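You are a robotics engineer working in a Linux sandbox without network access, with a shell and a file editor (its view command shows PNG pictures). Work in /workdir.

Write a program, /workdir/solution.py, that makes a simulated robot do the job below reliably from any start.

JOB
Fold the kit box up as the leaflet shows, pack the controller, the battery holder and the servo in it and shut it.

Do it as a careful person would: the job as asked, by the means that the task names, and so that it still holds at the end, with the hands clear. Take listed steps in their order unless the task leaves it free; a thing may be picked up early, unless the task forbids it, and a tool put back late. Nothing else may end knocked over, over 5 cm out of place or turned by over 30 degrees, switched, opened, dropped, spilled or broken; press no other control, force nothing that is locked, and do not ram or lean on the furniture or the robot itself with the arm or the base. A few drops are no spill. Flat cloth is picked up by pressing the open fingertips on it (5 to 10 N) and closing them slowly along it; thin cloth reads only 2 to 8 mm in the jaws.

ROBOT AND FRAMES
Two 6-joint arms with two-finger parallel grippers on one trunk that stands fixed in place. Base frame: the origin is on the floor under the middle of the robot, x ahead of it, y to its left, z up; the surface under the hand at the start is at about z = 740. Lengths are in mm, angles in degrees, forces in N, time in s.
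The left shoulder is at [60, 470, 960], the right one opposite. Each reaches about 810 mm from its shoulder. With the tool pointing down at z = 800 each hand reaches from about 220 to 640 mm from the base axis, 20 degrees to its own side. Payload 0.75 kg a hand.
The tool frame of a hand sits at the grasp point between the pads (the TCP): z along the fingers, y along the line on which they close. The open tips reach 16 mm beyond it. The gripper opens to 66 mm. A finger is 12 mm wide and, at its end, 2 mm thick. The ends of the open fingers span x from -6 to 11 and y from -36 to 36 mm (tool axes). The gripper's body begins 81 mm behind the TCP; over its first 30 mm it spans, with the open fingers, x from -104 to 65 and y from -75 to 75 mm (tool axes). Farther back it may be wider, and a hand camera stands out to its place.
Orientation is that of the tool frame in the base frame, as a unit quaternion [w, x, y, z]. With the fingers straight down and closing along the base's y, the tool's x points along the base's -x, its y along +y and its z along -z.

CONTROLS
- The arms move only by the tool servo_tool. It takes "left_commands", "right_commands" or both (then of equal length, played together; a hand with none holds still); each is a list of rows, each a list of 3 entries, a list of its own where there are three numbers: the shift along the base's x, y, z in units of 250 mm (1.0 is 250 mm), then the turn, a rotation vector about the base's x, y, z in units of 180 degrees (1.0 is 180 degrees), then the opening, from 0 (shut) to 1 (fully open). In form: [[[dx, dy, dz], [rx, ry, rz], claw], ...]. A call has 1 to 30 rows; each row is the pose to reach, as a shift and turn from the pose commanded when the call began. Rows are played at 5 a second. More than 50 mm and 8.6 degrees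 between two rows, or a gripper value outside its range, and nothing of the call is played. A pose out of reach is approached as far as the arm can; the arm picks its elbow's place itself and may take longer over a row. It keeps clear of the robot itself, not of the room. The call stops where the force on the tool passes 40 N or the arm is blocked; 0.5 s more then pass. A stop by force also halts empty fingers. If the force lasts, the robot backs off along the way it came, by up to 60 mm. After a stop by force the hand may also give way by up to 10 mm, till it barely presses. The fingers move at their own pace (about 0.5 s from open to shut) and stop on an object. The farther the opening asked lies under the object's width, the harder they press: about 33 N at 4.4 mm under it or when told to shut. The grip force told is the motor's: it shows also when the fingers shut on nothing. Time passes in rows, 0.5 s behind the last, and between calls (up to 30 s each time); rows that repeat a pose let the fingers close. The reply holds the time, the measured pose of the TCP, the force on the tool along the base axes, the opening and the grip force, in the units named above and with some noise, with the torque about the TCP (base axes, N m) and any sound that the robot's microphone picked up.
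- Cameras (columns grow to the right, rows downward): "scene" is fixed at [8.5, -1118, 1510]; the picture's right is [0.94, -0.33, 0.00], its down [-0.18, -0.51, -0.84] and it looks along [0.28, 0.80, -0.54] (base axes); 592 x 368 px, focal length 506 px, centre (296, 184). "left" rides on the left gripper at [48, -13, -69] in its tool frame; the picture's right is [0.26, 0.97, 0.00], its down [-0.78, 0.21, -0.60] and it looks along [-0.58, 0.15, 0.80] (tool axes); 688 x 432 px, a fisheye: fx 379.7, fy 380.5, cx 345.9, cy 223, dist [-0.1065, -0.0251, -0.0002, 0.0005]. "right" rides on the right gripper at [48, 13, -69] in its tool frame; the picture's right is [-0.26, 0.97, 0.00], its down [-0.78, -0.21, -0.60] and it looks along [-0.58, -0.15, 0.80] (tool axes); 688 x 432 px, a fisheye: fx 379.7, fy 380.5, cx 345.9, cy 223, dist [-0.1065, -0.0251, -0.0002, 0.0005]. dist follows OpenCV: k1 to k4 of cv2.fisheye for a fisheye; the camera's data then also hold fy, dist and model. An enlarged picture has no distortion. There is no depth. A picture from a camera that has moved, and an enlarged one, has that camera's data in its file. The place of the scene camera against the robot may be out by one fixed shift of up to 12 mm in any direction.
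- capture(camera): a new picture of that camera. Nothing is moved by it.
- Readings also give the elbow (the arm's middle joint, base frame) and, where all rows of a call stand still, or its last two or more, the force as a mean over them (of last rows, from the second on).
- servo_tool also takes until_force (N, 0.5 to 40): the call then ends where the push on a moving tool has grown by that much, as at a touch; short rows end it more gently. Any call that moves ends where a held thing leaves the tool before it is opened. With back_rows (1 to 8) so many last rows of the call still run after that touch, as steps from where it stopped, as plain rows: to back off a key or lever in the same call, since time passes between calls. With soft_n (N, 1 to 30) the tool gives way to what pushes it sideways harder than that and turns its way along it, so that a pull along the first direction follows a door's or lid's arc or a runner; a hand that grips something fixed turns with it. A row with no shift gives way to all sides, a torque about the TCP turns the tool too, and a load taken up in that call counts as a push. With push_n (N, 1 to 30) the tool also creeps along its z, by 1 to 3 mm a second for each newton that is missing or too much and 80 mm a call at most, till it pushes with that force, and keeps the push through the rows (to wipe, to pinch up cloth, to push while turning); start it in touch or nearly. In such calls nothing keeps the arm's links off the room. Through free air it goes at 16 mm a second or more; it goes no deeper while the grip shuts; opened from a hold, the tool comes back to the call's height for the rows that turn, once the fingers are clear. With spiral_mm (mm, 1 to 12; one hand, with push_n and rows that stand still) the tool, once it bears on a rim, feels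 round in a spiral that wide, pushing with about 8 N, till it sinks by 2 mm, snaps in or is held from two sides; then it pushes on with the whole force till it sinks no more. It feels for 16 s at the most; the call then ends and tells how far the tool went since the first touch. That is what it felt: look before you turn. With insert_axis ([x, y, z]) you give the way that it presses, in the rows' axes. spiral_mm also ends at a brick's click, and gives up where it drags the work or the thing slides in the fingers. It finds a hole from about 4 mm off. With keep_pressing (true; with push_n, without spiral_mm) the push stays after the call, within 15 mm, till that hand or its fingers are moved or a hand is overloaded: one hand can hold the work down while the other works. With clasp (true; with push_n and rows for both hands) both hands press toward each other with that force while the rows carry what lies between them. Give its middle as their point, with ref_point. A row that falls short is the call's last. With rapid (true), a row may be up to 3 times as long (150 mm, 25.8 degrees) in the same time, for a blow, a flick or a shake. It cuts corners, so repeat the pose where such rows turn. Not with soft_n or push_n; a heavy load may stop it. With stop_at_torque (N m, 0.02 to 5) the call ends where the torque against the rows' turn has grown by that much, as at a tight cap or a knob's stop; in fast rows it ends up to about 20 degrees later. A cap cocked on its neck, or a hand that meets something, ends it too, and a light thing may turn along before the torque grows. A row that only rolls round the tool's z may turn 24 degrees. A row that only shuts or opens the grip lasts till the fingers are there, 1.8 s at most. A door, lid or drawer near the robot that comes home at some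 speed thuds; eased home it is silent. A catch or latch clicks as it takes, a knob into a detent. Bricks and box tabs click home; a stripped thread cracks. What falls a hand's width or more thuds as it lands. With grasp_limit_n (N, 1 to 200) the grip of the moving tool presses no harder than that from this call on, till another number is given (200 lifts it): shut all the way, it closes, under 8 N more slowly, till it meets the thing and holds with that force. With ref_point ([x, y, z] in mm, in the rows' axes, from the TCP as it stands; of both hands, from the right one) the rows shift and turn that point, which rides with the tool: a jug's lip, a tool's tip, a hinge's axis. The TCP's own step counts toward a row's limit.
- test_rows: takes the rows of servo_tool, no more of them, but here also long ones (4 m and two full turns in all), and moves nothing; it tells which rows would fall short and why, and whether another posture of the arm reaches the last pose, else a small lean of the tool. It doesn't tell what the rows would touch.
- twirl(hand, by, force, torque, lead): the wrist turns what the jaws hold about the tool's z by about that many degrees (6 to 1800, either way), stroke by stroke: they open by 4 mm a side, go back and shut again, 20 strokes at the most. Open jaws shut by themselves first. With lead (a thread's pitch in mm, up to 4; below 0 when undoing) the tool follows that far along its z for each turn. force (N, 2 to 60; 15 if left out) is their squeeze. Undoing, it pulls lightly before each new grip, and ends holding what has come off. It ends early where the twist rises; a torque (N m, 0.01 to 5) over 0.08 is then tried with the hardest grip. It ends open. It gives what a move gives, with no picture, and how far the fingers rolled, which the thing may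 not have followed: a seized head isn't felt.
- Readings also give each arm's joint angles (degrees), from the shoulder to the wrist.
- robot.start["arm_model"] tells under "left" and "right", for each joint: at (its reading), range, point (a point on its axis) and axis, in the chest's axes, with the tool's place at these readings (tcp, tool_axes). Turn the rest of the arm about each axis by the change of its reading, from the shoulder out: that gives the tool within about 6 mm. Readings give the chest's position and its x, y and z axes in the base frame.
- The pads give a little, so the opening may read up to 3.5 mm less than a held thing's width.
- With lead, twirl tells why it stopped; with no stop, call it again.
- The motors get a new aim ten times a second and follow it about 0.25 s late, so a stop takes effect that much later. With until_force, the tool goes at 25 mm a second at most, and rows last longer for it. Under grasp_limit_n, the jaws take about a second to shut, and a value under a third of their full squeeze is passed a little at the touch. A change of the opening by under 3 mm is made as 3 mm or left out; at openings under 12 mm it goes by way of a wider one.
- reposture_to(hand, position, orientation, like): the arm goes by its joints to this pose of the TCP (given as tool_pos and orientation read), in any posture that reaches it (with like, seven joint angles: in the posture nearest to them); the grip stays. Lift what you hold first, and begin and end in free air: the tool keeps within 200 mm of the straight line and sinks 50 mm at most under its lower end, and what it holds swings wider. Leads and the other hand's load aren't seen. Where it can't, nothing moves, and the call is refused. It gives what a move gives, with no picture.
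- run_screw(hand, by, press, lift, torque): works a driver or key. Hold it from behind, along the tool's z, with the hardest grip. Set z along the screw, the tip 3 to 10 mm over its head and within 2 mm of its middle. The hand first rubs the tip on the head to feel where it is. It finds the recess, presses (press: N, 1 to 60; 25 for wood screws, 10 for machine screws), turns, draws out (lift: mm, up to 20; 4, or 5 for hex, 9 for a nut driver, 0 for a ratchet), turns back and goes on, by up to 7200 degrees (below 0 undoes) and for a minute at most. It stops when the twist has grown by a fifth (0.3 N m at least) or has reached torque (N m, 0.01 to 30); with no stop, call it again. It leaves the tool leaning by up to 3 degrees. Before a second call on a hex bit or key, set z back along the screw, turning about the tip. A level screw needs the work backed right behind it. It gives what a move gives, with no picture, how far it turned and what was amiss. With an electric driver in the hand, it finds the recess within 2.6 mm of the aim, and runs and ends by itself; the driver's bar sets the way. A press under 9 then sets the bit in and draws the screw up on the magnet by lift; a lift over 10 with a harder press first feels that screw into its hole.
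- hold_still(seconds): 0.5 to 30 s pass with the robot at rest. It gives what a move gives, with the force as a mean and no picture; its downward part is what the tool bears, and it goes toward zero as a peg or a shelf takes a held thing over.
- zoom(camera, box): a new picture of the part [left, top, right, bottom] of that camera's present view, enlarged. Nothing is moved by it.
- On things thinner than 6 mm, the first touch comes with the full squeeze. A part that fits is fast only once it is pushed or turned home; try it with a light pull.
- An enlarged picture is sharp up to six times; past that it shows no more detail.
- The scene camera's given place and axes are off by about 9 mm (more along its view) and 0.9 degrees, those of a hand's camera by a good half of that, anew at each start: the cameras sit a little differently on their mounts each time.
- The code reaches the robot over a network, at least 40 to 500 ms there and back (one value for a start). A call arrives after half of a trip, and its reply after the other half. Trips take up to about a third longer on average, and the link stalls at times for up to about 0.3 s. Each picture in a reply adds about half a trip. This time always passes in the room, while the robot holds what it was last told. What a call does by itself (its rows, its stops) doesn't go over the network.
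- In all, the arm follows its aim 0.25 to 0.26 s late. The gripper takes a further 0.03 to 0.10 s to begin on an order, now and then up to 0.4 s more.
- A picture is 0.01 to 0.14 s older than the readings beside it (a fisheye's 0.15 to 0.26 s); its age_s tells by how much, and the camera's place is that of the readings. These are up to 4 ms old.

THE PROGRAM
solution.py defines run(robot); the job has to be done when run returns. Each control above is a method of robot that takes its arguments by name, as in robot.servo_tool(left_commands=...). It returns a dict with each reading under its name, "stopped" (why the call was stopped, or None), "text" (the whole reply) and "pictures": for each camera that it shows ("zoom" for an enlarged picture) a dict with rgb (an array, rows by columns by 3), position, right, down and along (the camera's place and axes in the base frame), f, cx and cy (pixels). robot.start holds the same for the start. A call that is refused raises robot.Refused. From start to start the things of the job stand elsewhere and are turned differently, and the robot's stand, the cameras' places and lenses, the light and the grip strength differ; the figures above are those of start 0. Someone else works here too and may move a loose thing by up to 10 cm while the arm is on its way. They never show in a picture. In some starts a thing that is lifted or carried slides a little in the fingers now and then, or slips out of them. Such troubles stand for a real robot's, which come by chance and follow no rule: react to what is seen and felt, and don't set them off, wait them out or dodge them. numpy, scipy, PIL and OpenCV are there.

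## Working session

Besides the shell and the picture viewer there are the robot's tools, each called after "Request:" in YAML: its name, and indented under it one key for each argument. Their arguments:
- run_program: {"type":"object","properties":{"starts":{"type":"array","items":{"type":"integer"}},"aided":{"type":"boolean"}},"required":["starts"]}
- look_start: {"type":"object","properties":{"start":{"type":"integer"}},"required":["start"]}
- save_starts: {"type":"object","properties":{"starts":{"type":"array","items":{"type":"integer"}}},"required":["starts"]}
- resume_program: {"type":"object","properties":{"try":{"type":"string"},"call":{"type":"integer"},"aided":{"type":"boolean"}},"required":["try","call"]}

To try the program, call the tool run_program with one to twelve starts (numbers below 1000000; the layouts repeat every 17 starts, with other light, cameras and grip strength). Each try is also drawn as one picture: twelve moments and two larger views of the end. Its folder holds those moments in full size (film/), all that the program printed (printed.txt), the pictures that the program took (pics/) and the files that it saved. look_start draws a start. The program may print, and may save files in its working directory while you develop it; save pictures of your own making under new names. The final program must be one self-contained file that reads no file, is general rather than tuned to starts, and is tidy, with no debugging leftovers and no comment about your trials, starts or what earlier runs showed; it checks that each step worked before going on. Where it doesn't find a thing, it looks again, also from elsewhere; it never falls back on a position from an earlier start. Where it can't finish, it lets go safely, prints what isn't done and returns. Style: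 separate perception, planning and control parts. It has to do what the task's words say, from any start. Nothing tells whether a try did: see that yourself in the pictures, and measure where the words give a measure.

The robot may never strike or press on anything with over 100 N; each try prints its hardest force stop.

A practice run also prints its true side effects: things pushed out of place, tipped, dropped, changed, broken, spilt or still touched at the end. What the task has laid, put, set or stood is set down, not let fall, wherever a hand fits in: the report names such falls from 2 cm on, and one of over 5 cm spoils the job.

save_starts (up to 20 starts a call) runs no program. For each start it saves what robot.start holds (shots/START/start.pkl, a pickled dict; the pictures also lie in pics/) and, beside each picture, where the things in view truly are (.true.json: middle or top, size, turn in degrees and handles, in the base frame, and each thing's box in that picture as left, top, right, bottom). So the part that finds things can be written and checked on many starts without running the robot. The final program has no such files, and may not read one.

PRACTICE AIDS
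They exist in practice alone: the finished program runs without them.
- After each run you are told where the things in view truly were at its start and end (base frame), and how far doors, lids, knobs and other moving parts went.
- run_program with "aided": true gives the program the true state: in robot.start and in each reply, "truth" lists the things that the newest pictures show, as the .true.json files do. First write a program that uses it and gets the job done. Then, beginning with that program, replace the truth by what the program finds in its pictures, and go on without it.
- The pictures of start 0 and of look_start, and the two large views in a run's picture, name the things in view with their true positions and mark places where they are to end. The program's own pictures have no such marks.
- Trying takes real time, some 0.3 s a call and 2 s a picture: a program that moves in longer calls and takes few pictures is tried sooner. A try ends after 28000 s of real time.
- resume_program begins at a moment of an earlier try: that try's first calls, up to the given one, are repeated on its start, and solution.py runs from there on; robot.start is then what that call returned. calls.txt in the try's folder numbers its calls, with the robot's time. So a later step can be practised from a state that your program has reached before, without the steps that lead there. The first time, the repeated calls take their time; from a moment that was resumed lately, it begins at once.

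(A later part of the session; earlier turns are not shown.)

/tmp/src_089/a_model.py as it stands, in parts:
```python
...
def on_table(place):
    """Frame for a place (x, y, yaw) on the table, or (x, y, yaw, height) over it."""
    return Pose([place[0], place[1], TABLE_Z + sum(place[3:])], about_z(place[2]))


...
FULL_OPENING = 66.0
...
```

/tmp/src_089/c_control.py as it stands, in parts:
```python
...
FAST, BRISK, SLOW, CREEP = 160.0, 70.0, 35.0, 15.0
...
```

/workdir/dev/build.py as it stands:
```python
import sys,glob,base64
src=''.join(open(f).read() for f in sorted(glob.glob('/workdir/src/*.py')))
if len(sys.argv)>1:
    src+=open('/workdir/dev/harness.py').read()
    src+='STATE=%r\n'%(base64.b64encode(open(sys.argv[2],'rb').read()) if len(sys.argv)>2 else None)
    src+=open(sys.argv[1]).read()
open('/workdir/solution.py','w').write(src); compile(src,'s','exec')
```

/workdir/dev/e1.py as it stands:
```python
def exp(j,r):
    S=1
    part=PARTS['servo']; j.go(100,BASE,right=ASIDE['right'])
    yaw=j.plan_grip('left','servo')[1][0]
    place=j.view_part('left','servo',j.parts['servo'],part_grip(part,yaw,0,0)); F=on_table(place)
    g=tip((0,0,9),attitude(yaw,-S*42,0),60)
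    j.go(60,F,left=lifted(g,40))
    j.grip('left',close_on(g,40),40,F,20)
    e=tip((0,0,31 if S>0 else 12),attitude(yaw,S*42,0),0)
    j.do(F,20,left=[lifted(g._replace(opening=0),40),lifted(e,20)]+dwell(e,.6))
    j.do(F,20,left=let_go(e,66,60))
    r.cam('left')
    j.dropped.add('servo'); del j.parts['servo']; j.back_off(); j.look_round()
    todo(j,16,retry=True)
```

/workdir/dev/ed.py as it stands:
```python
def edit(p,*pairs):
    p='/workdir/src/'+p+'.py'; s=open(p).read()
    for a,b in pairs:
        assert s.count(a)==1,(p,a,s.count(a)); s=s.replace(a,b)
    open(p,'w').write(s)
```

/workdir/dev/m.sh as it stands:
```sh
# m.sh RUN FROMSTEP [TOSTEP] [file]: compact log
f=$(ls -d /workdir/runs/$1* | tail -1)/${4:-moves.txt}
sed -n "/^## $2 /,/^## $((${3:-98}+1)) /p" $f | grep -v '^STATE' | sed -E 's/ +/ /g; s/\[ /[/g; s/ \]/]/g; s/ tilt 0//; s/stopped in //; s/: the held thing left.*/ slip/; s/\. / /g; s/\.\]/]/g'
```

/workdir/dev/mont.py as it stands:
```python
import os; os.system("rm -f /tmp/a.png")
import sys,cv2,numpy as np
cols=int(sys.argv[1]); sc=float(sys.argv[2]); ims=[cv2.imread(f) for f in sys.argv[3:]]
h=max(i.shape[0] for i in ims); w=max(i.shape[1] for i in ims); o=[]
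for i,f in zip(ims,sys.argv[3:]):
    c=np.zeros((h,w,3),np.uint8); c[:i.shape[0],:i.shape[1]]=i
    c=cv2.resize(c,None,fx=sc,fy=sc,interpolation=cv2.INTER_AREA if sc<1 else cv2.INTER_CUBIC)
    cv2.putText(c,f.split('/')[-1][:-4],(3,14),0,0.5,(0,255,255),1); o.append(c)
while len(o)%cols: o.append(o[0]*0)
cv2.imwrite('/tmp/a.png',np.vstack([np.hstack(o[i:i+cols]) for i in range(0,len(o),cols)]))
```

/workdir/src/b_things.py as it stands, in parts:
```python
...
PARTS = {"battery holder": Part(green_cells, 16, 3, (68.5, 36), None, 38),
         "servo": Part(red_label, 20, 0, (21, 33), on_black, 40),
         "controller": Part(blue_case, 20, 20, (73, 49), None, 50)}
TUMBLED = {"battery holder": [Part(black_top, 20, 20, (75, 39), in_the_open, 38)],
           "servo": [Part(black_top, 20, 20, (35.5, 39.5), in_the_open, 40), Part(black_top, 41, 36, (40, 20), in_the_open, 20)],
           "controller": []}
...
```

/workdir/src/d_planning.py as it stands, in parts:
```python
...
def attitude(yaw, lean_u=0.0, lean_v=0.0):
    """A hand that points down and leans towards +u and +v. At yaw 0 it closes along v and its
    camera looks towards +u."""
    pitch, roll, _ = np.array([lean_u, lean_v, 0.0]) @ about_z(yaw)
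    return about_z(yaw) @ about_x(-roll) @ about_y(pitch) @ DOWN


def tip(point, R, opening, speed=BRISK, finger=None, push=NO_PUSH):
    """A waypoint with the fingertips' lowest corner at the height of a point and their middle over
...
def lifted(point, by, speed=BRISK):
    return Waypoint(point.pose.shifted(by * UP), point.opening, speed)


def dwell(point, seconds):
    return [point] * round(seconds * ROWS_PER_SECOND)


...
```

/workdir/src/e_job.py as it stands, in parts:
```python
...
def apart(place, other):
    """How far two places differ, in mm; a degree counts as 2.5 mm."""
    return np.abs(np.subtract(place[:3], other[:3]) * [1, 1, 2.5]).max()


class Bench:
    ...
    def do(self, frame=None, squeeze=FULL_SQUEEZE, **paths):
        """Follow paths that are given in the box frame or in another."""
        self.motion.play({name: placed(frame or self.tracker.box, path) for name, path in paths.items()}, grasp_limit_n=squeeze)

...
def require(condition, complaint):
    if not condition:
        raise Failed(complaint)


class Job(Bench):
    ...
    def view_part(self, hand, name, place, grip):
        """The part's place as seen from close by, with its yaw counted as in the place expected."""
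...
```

View /tmp/a.png

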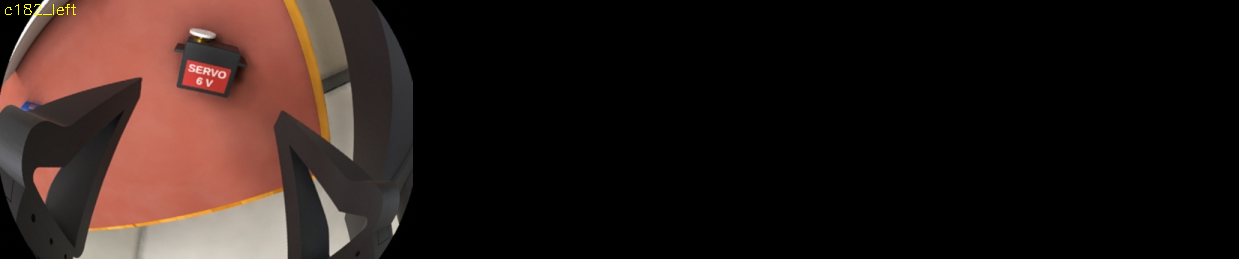

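```bash
cd /workdir/dev && python3 - <<'E'
from ed import edit
edit('d_planning',('''    """In a part's frame: the open hand round it."""
    return tip((0, 0, 6 - 0.4 * abs(roll)), attitude(yaw, pitch, roll), min(part.width + 20, FULL_OPENING), BRISK)
''','''    """In a part's frame: the open hand round it, with the fingers passing its middle."""
    R = attitude(yaw, pitch, roll)
    return tip((8 * R[0, 2], 0, 6 - 0.4 * abs(roll)), R, min(part.width + 20, FULL_OPENING), BRISK)
'''))
E
cd ..; sed -i 's/g=tip((0,0,9),attitude(yaw,-S\*42,0),60)/g=part_grip(part,yaw,-S*38,0)/; s/attitude(yaw,S\*42,0)/attitude(yaw,S*48,0)/; s/31 if S>0 else 12/(12 if S>0 else 27)/; s/S=1$/S=-1/' dev/e1.py; python3 dev/build.py dev/e1.py runs/089_start142/state_16.pkl
```

```text
(no output)
```

Request:
resume_program:
  try: "089_start142"
  call: 180
  aided: true

```text
start 142: the program ran to its end; ended at 440 s after 5 calls; force stops 0; side effects: kit servo is still touched; kit battery was dropped, not set down; battery holder was let fall 5 cm into its place; picture: runs/093_start142/film.png
truly, at the start (base frame, mm): kit box middle [341.0, -151.0, 741.0], turned 161.0 degrees; controller middle [565.0, 149.0, 750.0], turned 47.0 degrees; kit box inside top [340.0, -153.0, 743.0], turned 161.0 degrees; battery holder middle [375.0, 138.0, 750.0], turned 76.0 degrees; servo middle [282.0, 304.0, 750.0], turned 141.0 degrees; kit box front wall middle [377.0, -45.0, 741.0], turned to -0.0 degrees (shut 90.0, open 0.0); kit box right side middle [230.0, -113.0, 741.0], turned to 0.0 degrees (shut 90.0, open 0.0); kit box wall top middle [387.0, -18.0, 741.0], turned to -0.0 degrees (shut 90.0, open 0.0); kit box right front ear middle [267.0, -7.0, 741.0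], turned to -0.0 degrees (shut 90.0, open 0.0); kit box left side middle [451.0, -190.0, 741.0], turned to 0.0 degrees (shut 90.0, open 0.0); kit box back wall middle [304.0, -257.0, 741.0], turned to -0.0 degrees (shut 90.0, open 0.0); kit box inner wall middle [396.0, 9.0, 741.0], turned to -0.0 degrees (shut 90.0, open 0.0); kit box left front ear middle [488.0, -83.0, 741.0], turned to -0.0 degrees (shut 90.0, open 0.0); kit box right back ear middle [193.0, -219.0, 741.0], turned to 0.0 degrees (shut 90.0, open 0.0); kit box left back ear middle [415.0, -295.0, 741.0], turned to 0.0 degrees (shut 90.0, open 0.0); kit box lid middle [269.0, -358.0, 741.0], turned to -0.0 degrees (shut 90.0, open 0.0)
truly, at the end (base frame, mm): kit box middle [402.0, 87.0, 741.0], turned 177.0 degrees; controller middle [508.0, 266.0, 750.0], turned 49.0 degrees; kit box inside top [402.0, 85.0, 743.0], turned 177.0 degrees; battery holder middle [365.0, 116.0, 753.0], turned -4.0 degrees; servo middle [286.0, 311.0, 769.0], turned 141.0 degrees; kit box right front ear middle [344.0, 174.0, 767.0], turned to 89.6 degrees (shut 90.0, open 0.0); kit box lid flap middle [384.0, -216.0, 767.0], turned to 81.1 degrees (shut 90.0, open 0.0); kit box front wall middle [407.0, 174.0, 767.0], turned to 89.4 degrees (shut 90.0, open 0.0); kit box wall top middle [407.0, 170.0, 793.0], turned to 87.5 degrees (shut 90.0, open 0.0); kit box inner wall middle [407.0, 167.0, 768.0], turned to 91.7 degrees (shut 90.0, open 0.0); kit box right side middle [310.0, 93.0, 767.0], turned to 89.1 degrees (shut 90.0, open 0.0); kit box lid middle [389.0, -132.0, 745.0], turned to -1.8 degrees (shut 90.0, open 0.0); kit box right lid wing middle [303.0, -130.0, 765.0], turned to 92.8 degrees (shut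 90.0, open 0.0); kit box left lid wing middle [474.0, -140.0, 765.0], turned to 92.8 degrees (shut 90.0, open 0.0); kit box right back ear middle [334.0, 7.0, 767.0], turned to 89.0 degrees (shut 90.0, open 0.0); leaflet middle [651.0, -174.0, 873.0], turned -87.0 degrees
truly, parts that move: kit box front wall turns from 90 (shut) to 0 (open) degrees: -0 at the start, -0 to 89.4 on the way, 89.4 at the end; kit box right side turns from 90 (shut) to 0 (open) degrees: 0 at the start, 0 to 89.1 on the way, 89.1 at the end; kit box wall top turns from 90 (shut) to 0 (open) degrees: -0 at the start, -0 to 87.5 on the way, 87.5 at the end; kit box right front ear turns from 90 (shut) to 0 (open) degrees: -0 at the start, -0 to 89.6 on the way, 89.6 at the end; kit box left side turns from 90 (shut) to 0 (open) degrees: 0 at the start, 0 to 90 on the way, 90 at the end; kit box back wall turns from 90 (shut) to 0 (open) degrees: -0 at the start, -0 to 2.8 on the way, 2.8 at the end; kit box inner wall turns from 90 (shut) to 0 (open) degrees: -0 at the start, -0 to 91.7 on the way, 91.7 at the end; kit box left front ear turns from 90 (shut) to 0 (open) degrees: -0 at the start, -0 to -0 on the way, -0 at the end
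```

```bash
cd /workdir && R=093_start142; head -9 runs/$R/moves.txt | cut -c1-150; sh dev/m.sh $R 16 16 | grep -v '~\|look'| head -24; n=$(grep "scan.*serv\|cam" runs/$R/moves.txt | head -6 | sed "s/\[\([0-9]*\)\].*/runs\/$R\/c\1_left.jpg/"); python3 dev/mont.py 3 0.6 $n
```

```text
  181 t428 l~ [-134  207   83] e [0.7 0.3 1.7] F [11 -7 -6] w66.0 0N
[182] scan serv[288 312  50]/282,304,51
  183 t431 l~ [-130  215   48] e [ 0.2  0.9 -1. ] F [-9  1  6] w59.8 0N
  184 t434 l  [-130  215    9] e [0.5 0.4 0.2] F [-5  1  6] w39.1 20N
  !! 185  ["left hand out of reach, approached as far as the arm can: row 27 (row 27: the arm would meet the robot's body; short by 4.0 mm and 0.0 deg
  185 t440 l  [-128  219   34] e [0. 0. 0.] F [-4  7  7] w39.1 20N
do:1495 _p:2121 play:1016 carry_on:1046 Stopped('left hand out of reach, approached as far as the arm can')
```

View /tmp/a.png

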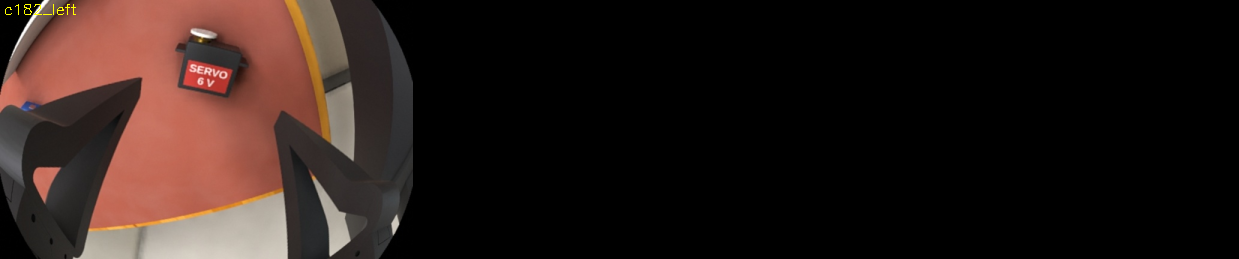

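```bash
cd /workdir; python3 - <<'E'
s=open('dev/e1.py').read()
s=s.replace("    j.do(F,20,left=[lifted(g._replace(opening=0),40),lifted(e,20)]+dwell(e,.6))\n","    j.do(F,20,left=[lifted(g._replace(opening=0),20)]); F=on_table(place+[85,-5,0])\n    with suppress(Failed): j.do(F,20,left=[lifted(e,14)]+dwell(e,.6))\n")
open('dev/e1.py','w').write(s)
E
python3 dev/build.py dev/e1.py runs/089_start142/state_16.pkl
```

```text
(no output)
```

Request:
resume_program:
  try: "089_start142"
  call: 180
  aided: true

```text
start 142: the program ran to its end; ended at 646 s after 177 calls; force stops 0; side effects: kit battery was dropped, not set down; battery holder was let fall 5 cm into its place; picture: runs/094_start142/film.png
truly, at the start (base frame, mm): kit box middle [341.0, -151.0, 741.0], turned 161.0 degrees; controller middle [565.0, 149.0, 750.0], turned 47.0 degrees; kit box inside top [340.0, -153.0, 743.0], turned 161.0 degrees; battery holder middle [375.0, 138.0, 750.0], turned 76.0 degrees; servo middle [282.0, 304.0, 750.0], turned 141.0 degrees; kit box front wall middle [377.0, -45.0, 741.0], turned to -0.0 degrees (shut 90.0, open 0.0); kit box right side middle [230.0, -113.0, 741.0], turned to 0.0 degrees (shut 90.0, open 0.0); kit box wall top middle [387.0, -18.0, 741.0], turned to -0.0 degrees (shut 90.0, open 0.0); kit box right front ear middle [267.0, -7.0, 741.0], turned to -0.0 degrees (shut 90.0, open 0.0); kit box left side middle [451.0, -190.0, 741.0], turned to 0.0 degrees (shut 90.0, open 0.0); kit box back wall middle [304.0, -257.0, 741.0], turned to -0.0 degrees (shut 90.0, open 0.0); kit box inner wall middle [396.0, 9.0, 741.0], turned to -0.0 degrees (shut 90.0, open 0.0); kit box left front ear middle [488.0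, -83.0, 741.0], turned to -0.0 degrees (shut 90.0, open 0.0); kit box right back ear middle [193.0, -219.0, 741.0], turned to 0.0 degrees (shut 90.0, open 0.0); kit box left back ear middle [415.0, -295.0, 741.0], turned to 0.0 degrees (shut 90.0, open 0.0); kit box lid middle [269.0, -358.0, 741.0], turned to -0.0 degrees (shut 90.0, open 0.0)
truly, at the end (base frame, mm): kit box middle [402.0, 87.0, 741.0], turned 177.0 degrees; controller middle [508.0, 266.0, 750.0], turned 49.0 degrees; kit box inside top [402.0, 85.0, 743.0], turned 177.0 degrees; battery holder middle [365.0, 116.0, 753.0], turned -4.0 degrees; servo middle [438.0, 113.0, 764.0], turned -4.0 degrees; kit box wall top middle [407.0, 170.0, 793.0], turned to 87.5 degrees (shut 90.0, open 0.0); kit box right side middle [310.0, 93.0, 767.0], turned to 89.1 degrees (shut 90.0, open 0.0); kit box lid flap middle [384.0, -216.0, 767.0], turned to 81.1 degrees (shut 90.0, open 0.0); kit box right front ear middle [344.0, 174.0, 767.0], turned to 89.6 degrees (shut 90.0, open 0.0); kit box inner wall middle [407.0, 167.0, 768.0], turned to 91.7 degrees (shut 90.0, open 0.0); kit box front wall middle [407.0, 174.0, 767.0], turned to 89.4 degrees (shut 90.0, open 0.0); kit box right back ear middle [334.0, 7.0, 767.0], turned to 89.0 degrees (shut 90.0, open 0.0); kit box left side middle [493.0, 82.0, 767.0], turned to 90.0 degrees (shut 90.0, open 0.0); kit box left back ear middle [460.0, 0.0, 767.0], turned to 89.7 degrees (shut 90.0, open 0.0); kit box back wall middle [395.0, -25.0, 743.0], turned to 2.8 degrees (shut 90.0, open 0.0); kit box right lid wing middle [303.0, -130.0, 765.0], turned to 92.8 degrees (shut 90.0, open 0.0)
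truly, parts that move: kit box front wall turns from 90 (shut) to 0 (open) degrees: -0 at the start, -0 to 89.4 on the way, 89.4 at the end; kit box right side turns from 90 (shut) to 0 (open) degrees: 0 at the start, 0 to 89.1 on the way, 89.1 at the end; kit box wall top turns from 90 (shut) to 0 (open) degrees: -0 at the start, -0 to 87.5 on the way, 87.5 at the end; kit box right front ear turns from 90 (shut) to 0 (open) degrees: -0 at the start, -0 to 89.6 on the way, 89.6 at the end; kit box left side turns from 90 (shut) to 0 (open) degrees: 0 at the start, 0 to 90 on the way, 90 at the end; kit box back wall turns from 90 (shut) to 0 (open) degrees: -0 at the start, -0 to 2.8 on the way, 2.8 at the end; kit box inner wall turns from 90 (shut) to 0 (open) degrees: -0 at the start, -0 to 91.7 on the way, 91.7 at the end; kit box left front ear turns from 90 (shut) to 0 (open) degrees: -0 at the start, -0 to 89.6 on the way, 89.6 at the end
Could not pack the servo: it is not where it was.
Could not pack the servo: it is not where it was.
Could not pack the servo: it is not where it was.
Could not pack the servo: it is not where it was.
Could not pack the servo: it is not where it was.
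Could not pack the servo: it is not where it was.
Could not pack the servo: it is not where it was.
Could not pack the servo: it is not where it was.
```

```bash
cd /workdir && R=094_start142; sed -n 4,10p runs/$R/moves.txt | cut -c1-150; sh dev/m.sh $R 16 16 | grep -v '~\|look'| head -24; n=$(grep "scan.*serv\|cam" runs/$R/moves.txt | tail -n +2 | head -6 | sed "s/\[\([0-9]*\)\].*/runs\/$R\/c\1_left.jpg/"); python3 dev/mont.py 3 0.6 $n
```

```text
  184 t434 l  [-130  215    9] e [0.6 0.4 0.3] F [-5  1  6] w39.1 19N
  185 t435 l  [-132  216   28] e [-1.   1.1 -0.8] F [  9   0 -11] w39.1 19N
  186 t441 l  [-43 220  31] e [-0.5  1.   0.1] F [-7  7  7] w39.1 19N
  187 t443 l  [-42 219  92] e [ 0.1 -0.4  0.8] F [  3  -2 -10] w66.0 0N
[188] cam : box [402, 87, 741] -3 tilt 0 top=88 inner=92 lid=-2 flap=81 fs=90 fw=93 ns=89 nfe=90 nbe=89 nw=93
  189 t445 l  [-49 210 100] e [-0.2  0.3 -1.2] F [  2   1 -10] w66.0 0N
  190 t448 l~ [-37  22 170] e [ 0.4 -0.7  0.3] F [-12  11  -1] w66.0 0N
## 16 pack the servo
[196] scan serv[362 313 -36]/365,310,51 cont[503 265 48]/508,266,49
[198] scan serv[361 314 -39]/365,310,51 cont[501 267 49]/508,266,49
 199 t460 l [-55 223 5] e [-0.4 0.3 -1.1] F [-6 2 7] w19.4 19N
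 201 t466 l [44 27 32] e [0.5 0.3 -0.9] F [6 -5 -7] w30.3 0N
[203] scan batt[357 119 -5]/365,116,-4
[205] scan batt[358 119 -4]/365,116,-4
[212] scan cont[503 266 50]/508,266,49
[214] scan batt[365 115 -4]/365,116,-4 cont[504 267 48]/508,266,49
[216] scan batt[369 115 -5]/365,116,-4 serv[465 138 87]/438,113,86
[218] scan serv[438 113 -78]/438,113,86
[220] scan batt[361 116 -4]/365,116,-4
[222] scan batt[362 117 -4]/365,116,-4
[229] scan cont[503 266 49]/508,266,49
[231] scan batt[364 115 -4]/365,116,-4 cont[504 267 48]/508,266,49
[233] scan batt[368 115 -5]/365,116,-4
[235] scan batt[364 117 -4]/365,116,-4 cont[506 265 48]/508,266,49
[237] scan batt[368 116 -4]/365,116,-4 cont[505 263 48]/508,266,49
[239] scan serv[435 115 -4]/438,113,86 cont[506 263 48]/508,266,49
[250] scan cont[503 266 49]/508,266,49
[252] scan batt[364 115 -4]/365,116,-4 cont[505 266 48]/508,266,49
[254] scan batt[368 115 -4]/365,116,-4
[256] scan batt[364 116 -4]/365,116,-4 cont[506 265 48]/508,266,49
[258] scan batt[369 116 -4]/365,116,-4 cont[505 263 46]/508,266,49
```

View /tmp/a.png

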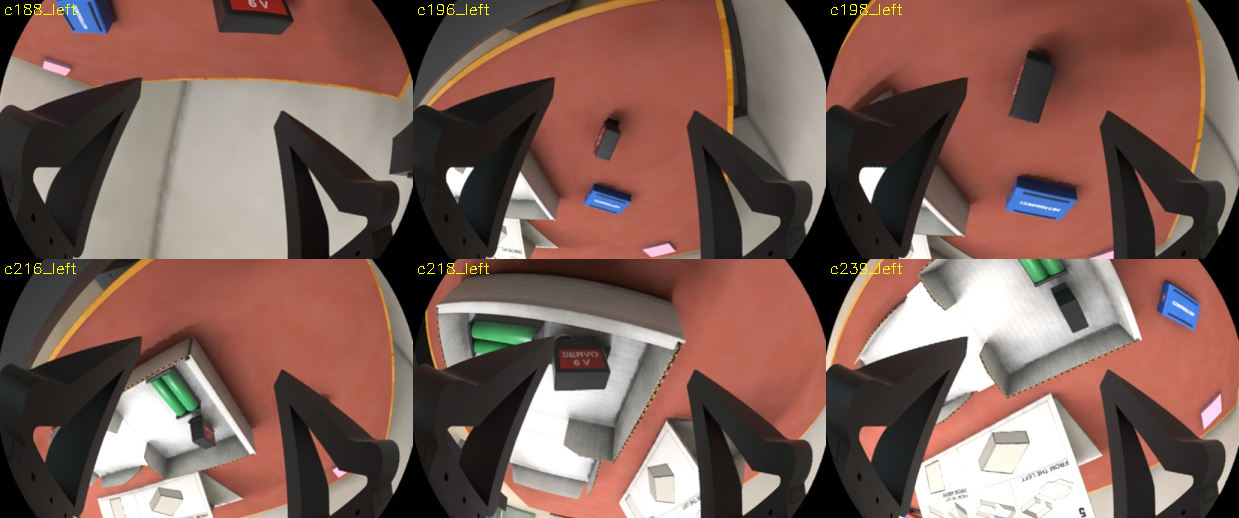

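```bash
cd /workdir/dev && python3 - <<'E'
from ed import edit
edit('e_job',('''            for part in [PARTS[name]] + TUMBLED[name] * (name in self.dropped):
''','''            for part in TUMBLED[name] * (name in self.dropped) + [PARTS[name]]:
'''),('''        suits it best, sets it down and sees that it lies there."""
''','''        suits it best, sets it down and sees that it lies there. A tumbled part cannot be told
        from a black neighbour, so it is enough that the fingers have held it all the way."""
'''),('''        require(apart(self.view_part(hand, name, target, grip), target) < tolerance, "it lies askew")
''','''        self.parts[name] = np.array(target[:3])
        if part is PARTS[name]:
            require(apart(self.view_part(hand, name, target, grip), target) < tolerance, "it lies askew")
'''))
E
cd ..; grep "raise one side\|raise the other" runs/0[78]*/printed.txt | sed 's/printed.txt:Could not//; s/stopped in row//; s/: the held.*//' | cut -c6-110; sh dev/m.sh 089_start143 4 4 | cut -c1-110 | head -70
```

```text
071_start21/ raise one side:  15 (right hand): the force on the tool passed its limit at 40 N (the readin
071_start28/ raise one side: it lies flat again.
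071_start41/ raise one side: it lies flat again.
072_start19/ raise one side: it lies flat again.
074_start22/ raise the other side:  15 (right hand): the force on the tool passed its limit at 40 N (the 
079_start103/ raise the other side: it lies flat again.
079_start113/ raise one side: it has slipped out of the fingers.
081_start112/ raise one side: it has slipped out of the fingers.
089_start140/ raise one side:  2 (right hand): the force on the tool passed its limit at 48 N (the readin
089_start143/ raise one side: it has slipped out of the fingers.
089_start143/ raise one side: the fingers get no hold of the ear.
089_start143/ raise one side: it lies flat again.
089_start144/ raise the other side: it lies flat again.
089_start147/ raise one side: it lies flat again.
## 4 raise one side
 20 t32 r~ [113 -102 34] e [-6.6 -2.6 -5.6] F [-5 -7 4] w61.9 0N
 20 t32 l~ [-39 222 89] e [-0 -0.9 2.3] F [-8 3 4] w66.0 0N
[21] look r ok 115 0.85 [346.4 -104.9 -23.5] T351,-104,-23 
 22 t36 r [116 -100 1] e [-3.7 -1.2 1.5] F [-6 -6 21] w44.5 16N
 !! 23 row 10 (right hand) slip
 23 t40 r [167 13 4] e [-0.2 0.9 -1] F [11 17 2] w42.1 0N
 24 t41 l [10 181 100] e [-0.2 1.6 -3.3] F [11 -10 -6] w66.0 0N
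 24 t41 r [116 -99 14] e [-1 -1.2 -4.7] F [1 0 -8] w61.9 0N
 25 t42 l [8 188 108] e [0.1 0.6 -4.7] F [10 -9 -7] w66.0 0N
 25 t42 r [117 -101 25] e [0.8 -2 -3.9] F [0 0 -8] w66.0 0N
 26 t44 r [116 -102 61] e [-1.3 -0.9 -4.4] F [-2 0 -9] w66.0 0N
 27 t47 l~ [-23 174 168] e [-0.3 1.9 -2.3] F [-11 16 -4] w66.0 0N
 27 t47 r~ [-25 -230 167] e [-1.4 -0.5 -3] F [13 8 -1] w66.0 0N
[28] look l ok 278 0.94 [374.6 -71.8 -2.8] T378,-72,-3 
[29] look r ok 232 0.94 [373.2 -71.9 -3] T378,-72,-3 
 30 t50 r~ [117 -102 35] e [-3.4 -3.3 -3.7] F [-7 -5 4] w61.9 0N
 30 t50 l~ [17 189 85] e [-0.1 0.4 -1.4] F [1 -2 6] w66.0 0N
[31] look r ok 119 0.86 [373.1 -71.9 -3] T378,-72,-3 
 32 t56 r [118 -99 2] e [-1.7 -0.2 3] F [-10 -10 19] w42.4 4N
 33 t57 r [120 -101 8] e [-0 -1.6 -1.3] F [16 11 -8] w62.4 0N
 34 t58 r~ [122 -98 41] e [1.6 1.5 1.4] F [3 2 5] w62.4 0N
[35] look r ok 112 0.90 [370.3 -71.1 -3.2] T373,-70,-3 
 !! 36 row 17 (right hand): the force on the tool passed its limit at 40 N (the readings are from after th []
 36 t63 r [116 -99 1] e [0 0 0] F [-2 -2 2] w44.7 16N
 37 t64 r [121 -100 6] e [0.6 -0.7 -4.2] F [-2 -1 -9] w61.6 0N
 38 t66 r~ [118 -101 36] e [-1.7 -1.9 -2.9] F [-1 1 4] w61.6 0N
 38 t66 l~ [17 189 83] e [-2 1.9 -3.3] F [15 -8 -6] w66.0 0N
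[39] look r ok 115 0.88 [366.2 -70.4 -3.4] T368,-69,-3 
 40 t71 r [119 -97 2] e [-1.4 2.1 3.1] F [-9 -9 17] w42.6 6N
 41 t72 r [118 -98 8] e [-1.5 0.8 -0.3] F [11 8 -8] w61.6 0N
 42 t74 r~ [121 -101 39] e [1.2 -1.7 -1.4] F [3 1 7] w61.6 0N
[43] look r ok 111 0.90 [363.7 -69.5 -3.6] T365,-68,-3 
 44 t79 r [113 -97 3] e [-6.5 2 2.3] F [-5 -5 22] w43.4 5N
 45 t80 r [118 -98 9] e [-1.6 0.9 -1.8] F [14 11 -8] w62.4 0N
 46 t81 l [23 194 98] e [1.7 -0 -1] F [13 -10 -7] w66.0 0N
 46 t81 r [116 -96 22] e [-2.6 1.8 -1.6] F [0 -2 -8] w66.0 0N
 47 t83 l [24 199 109] e [2.8 -1.3 -1.9] F [12 -9 -5] w66.0 0N
 47 t83 r [113 -95 34] e [-2.1 1.6 -3.1] F [-1 -2 -9] w66.0 0N
 48 t84 r [112 -94 72] e [-0.6 0.6 -2.3] F [-2 -1 -8] w66.0 0N
 49 t87 l~ [-9 179 171] e [0.7 -0.8 0.8] F [-13 15 -3] w66.0 0N
 49 t87 r~ [12 -219 169] e [-2.8 1.6 -1.2] F [12 10 0] w66.0 0N
[50] look l ok 278 0.94 [362.9 -68.7 -3.5] T364,-67,-3 
[51] look r ok 223 0.92 [362.3 -68.8 -3.6] T364,-67,-3 
 52 t91 r~ [116 -102 36] e [-3.6 -2.6 -3.1] F [-5 -4 5] w61.9 0N
 52 t91 l~ [27 187 84] e [0.6 1.2 -1.8] F [3 -3 6] w66.0 0N
[53] look r ok 120 0.88 [362.6 -68.7 -3.6] T364,-67,-3 
 !! 54 row 13 (right hand): the force on the tool passed its limit at 40 N (the readings are from after th []
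 54 t94 r [117 -100 1] e [0 0 0] F [2 2 1] w45.2 3N
 55 t96 r [119 -100 6] e [-1.1 -1 -2.9] F [10 9 -9] w62.4 0N
 56 t98 r~ [115 -99 39] e [-4.6 0.2 -1.3] F [3 2 6] w62.4 0N
 56 t98 l~ [25 187 84] e [-1.2 1.3 -2.7] F [6 -3 -6] w66.0 0N
[57] look r ok 112 0.89 [356.5 -66.8 -4.3] T357,-65,-4 
 58 t107 r [118 -99 2] e [-2.3 0.5 2.1] F [-8 -5 18] w44.2 14N
 59 t109 r [156 -85 3] e [1 -2.7 -1.9] F [-19 -15 6] w44.2 16N
 !! 60 row 4 (right hand) slip
 61 t115 r [122 -102 33] e [-1.4 -3.2 -7.2] F [-1 -1 -9] w57.5 0N
[62] look r ok 111 0.95 [388.3 -63.5 0.5] T389,-62,1 fs=2/0 fbe=1/0
 63 t116 l [14 185 96] e [0.9 0.3 -5.1] F [13 -11 -6] w66.0 0N
 63 t116 r [120 -102 41] e [-1.2 -1.1 -6.4] F [-1 -1 -8] w65.5 0N
 64 t118 l [11 191 105] e [-1.1 0.2 -5.2] F [13 -11 -5] w66.0 0N
 64 t118 r [120 -104 51] e [-0.8 -2.1 -5] F [2 2 -8] w65.5 0N
 65 t119 r [121 -105 85] e [0.4 -2.7 -6.3] F [-1 0 -8] w65.5 0N
 66 t122 l~ [-22 174 166] e [0.4 -0.2 -4.5] F [-12 15 -2] w66.0 0N
 66 t122 r~ [-25 -229 164] e [-0.1 -2.2 -6] F [13 8 -1] w65.5 0N
[67] look l ok 282 0.93 [388.5 -63.2 0.5] T389,-62,1 
[68] look r ok 206 0.84 [387.9 -63.1 0.4] T389,-62,1 
 69 t126 r~ [-118 -96 39] e [1.8 2.7 0.1] F [2 2 7] w62.4 0N
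 69 t126 l~ [13 178 88] e [-0.1 0.4 1.3] F [2 -3 6] w66.0 0N
[70] look r ok 150 0.82 [387.2 -62.8 0.3] T389,-62,1 
```

```bash
cd /workdir; python3 dev/build.py; python3 -m pyflakes solution.py 2>&1 | head; wc solution.py; head -32 solution.py; grep -n "truth\|open(\|pickle" solution.py
```

```text
python3.13: No module named pyflakes
  2073  11945 101296 solution.py
"""Folds a roll-end kit box, packs three parts in it and shuts it.

Parts of this file: models (arms, hands, box), perception, control, planning, job.
The box frame has its origin in the middle of the box's floor, on the table: u runs
across the box away from the robot, v towards the double front wall, z up.
"""
import re
from collections import namedtuple
from contextlib import suppress
from functools import cache, partial
from itertools import product

import cv2
import numpy as np
from scipy.linalg import block_diag
from scipy.ndimage import median_filter, minimum_filter1d
from scipy.optimize import least_squares
from scipy.spatial import cKDTree
from scipy.spatial.transform import Rotation

# ----------------------------------------------------------------------------------------
# Models: frames
# ----------------------------------------------------------------------------------------

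TABLE_Z = 740.0
UP = np.array([0.0, 0.0, 1.0])
DOWN = np.diag([-1.0, 1.0, -1.0])


class Failed(Exception):
    """A step of the job cannot be completed."""

518:def in_the_open(rgb, inside):
```

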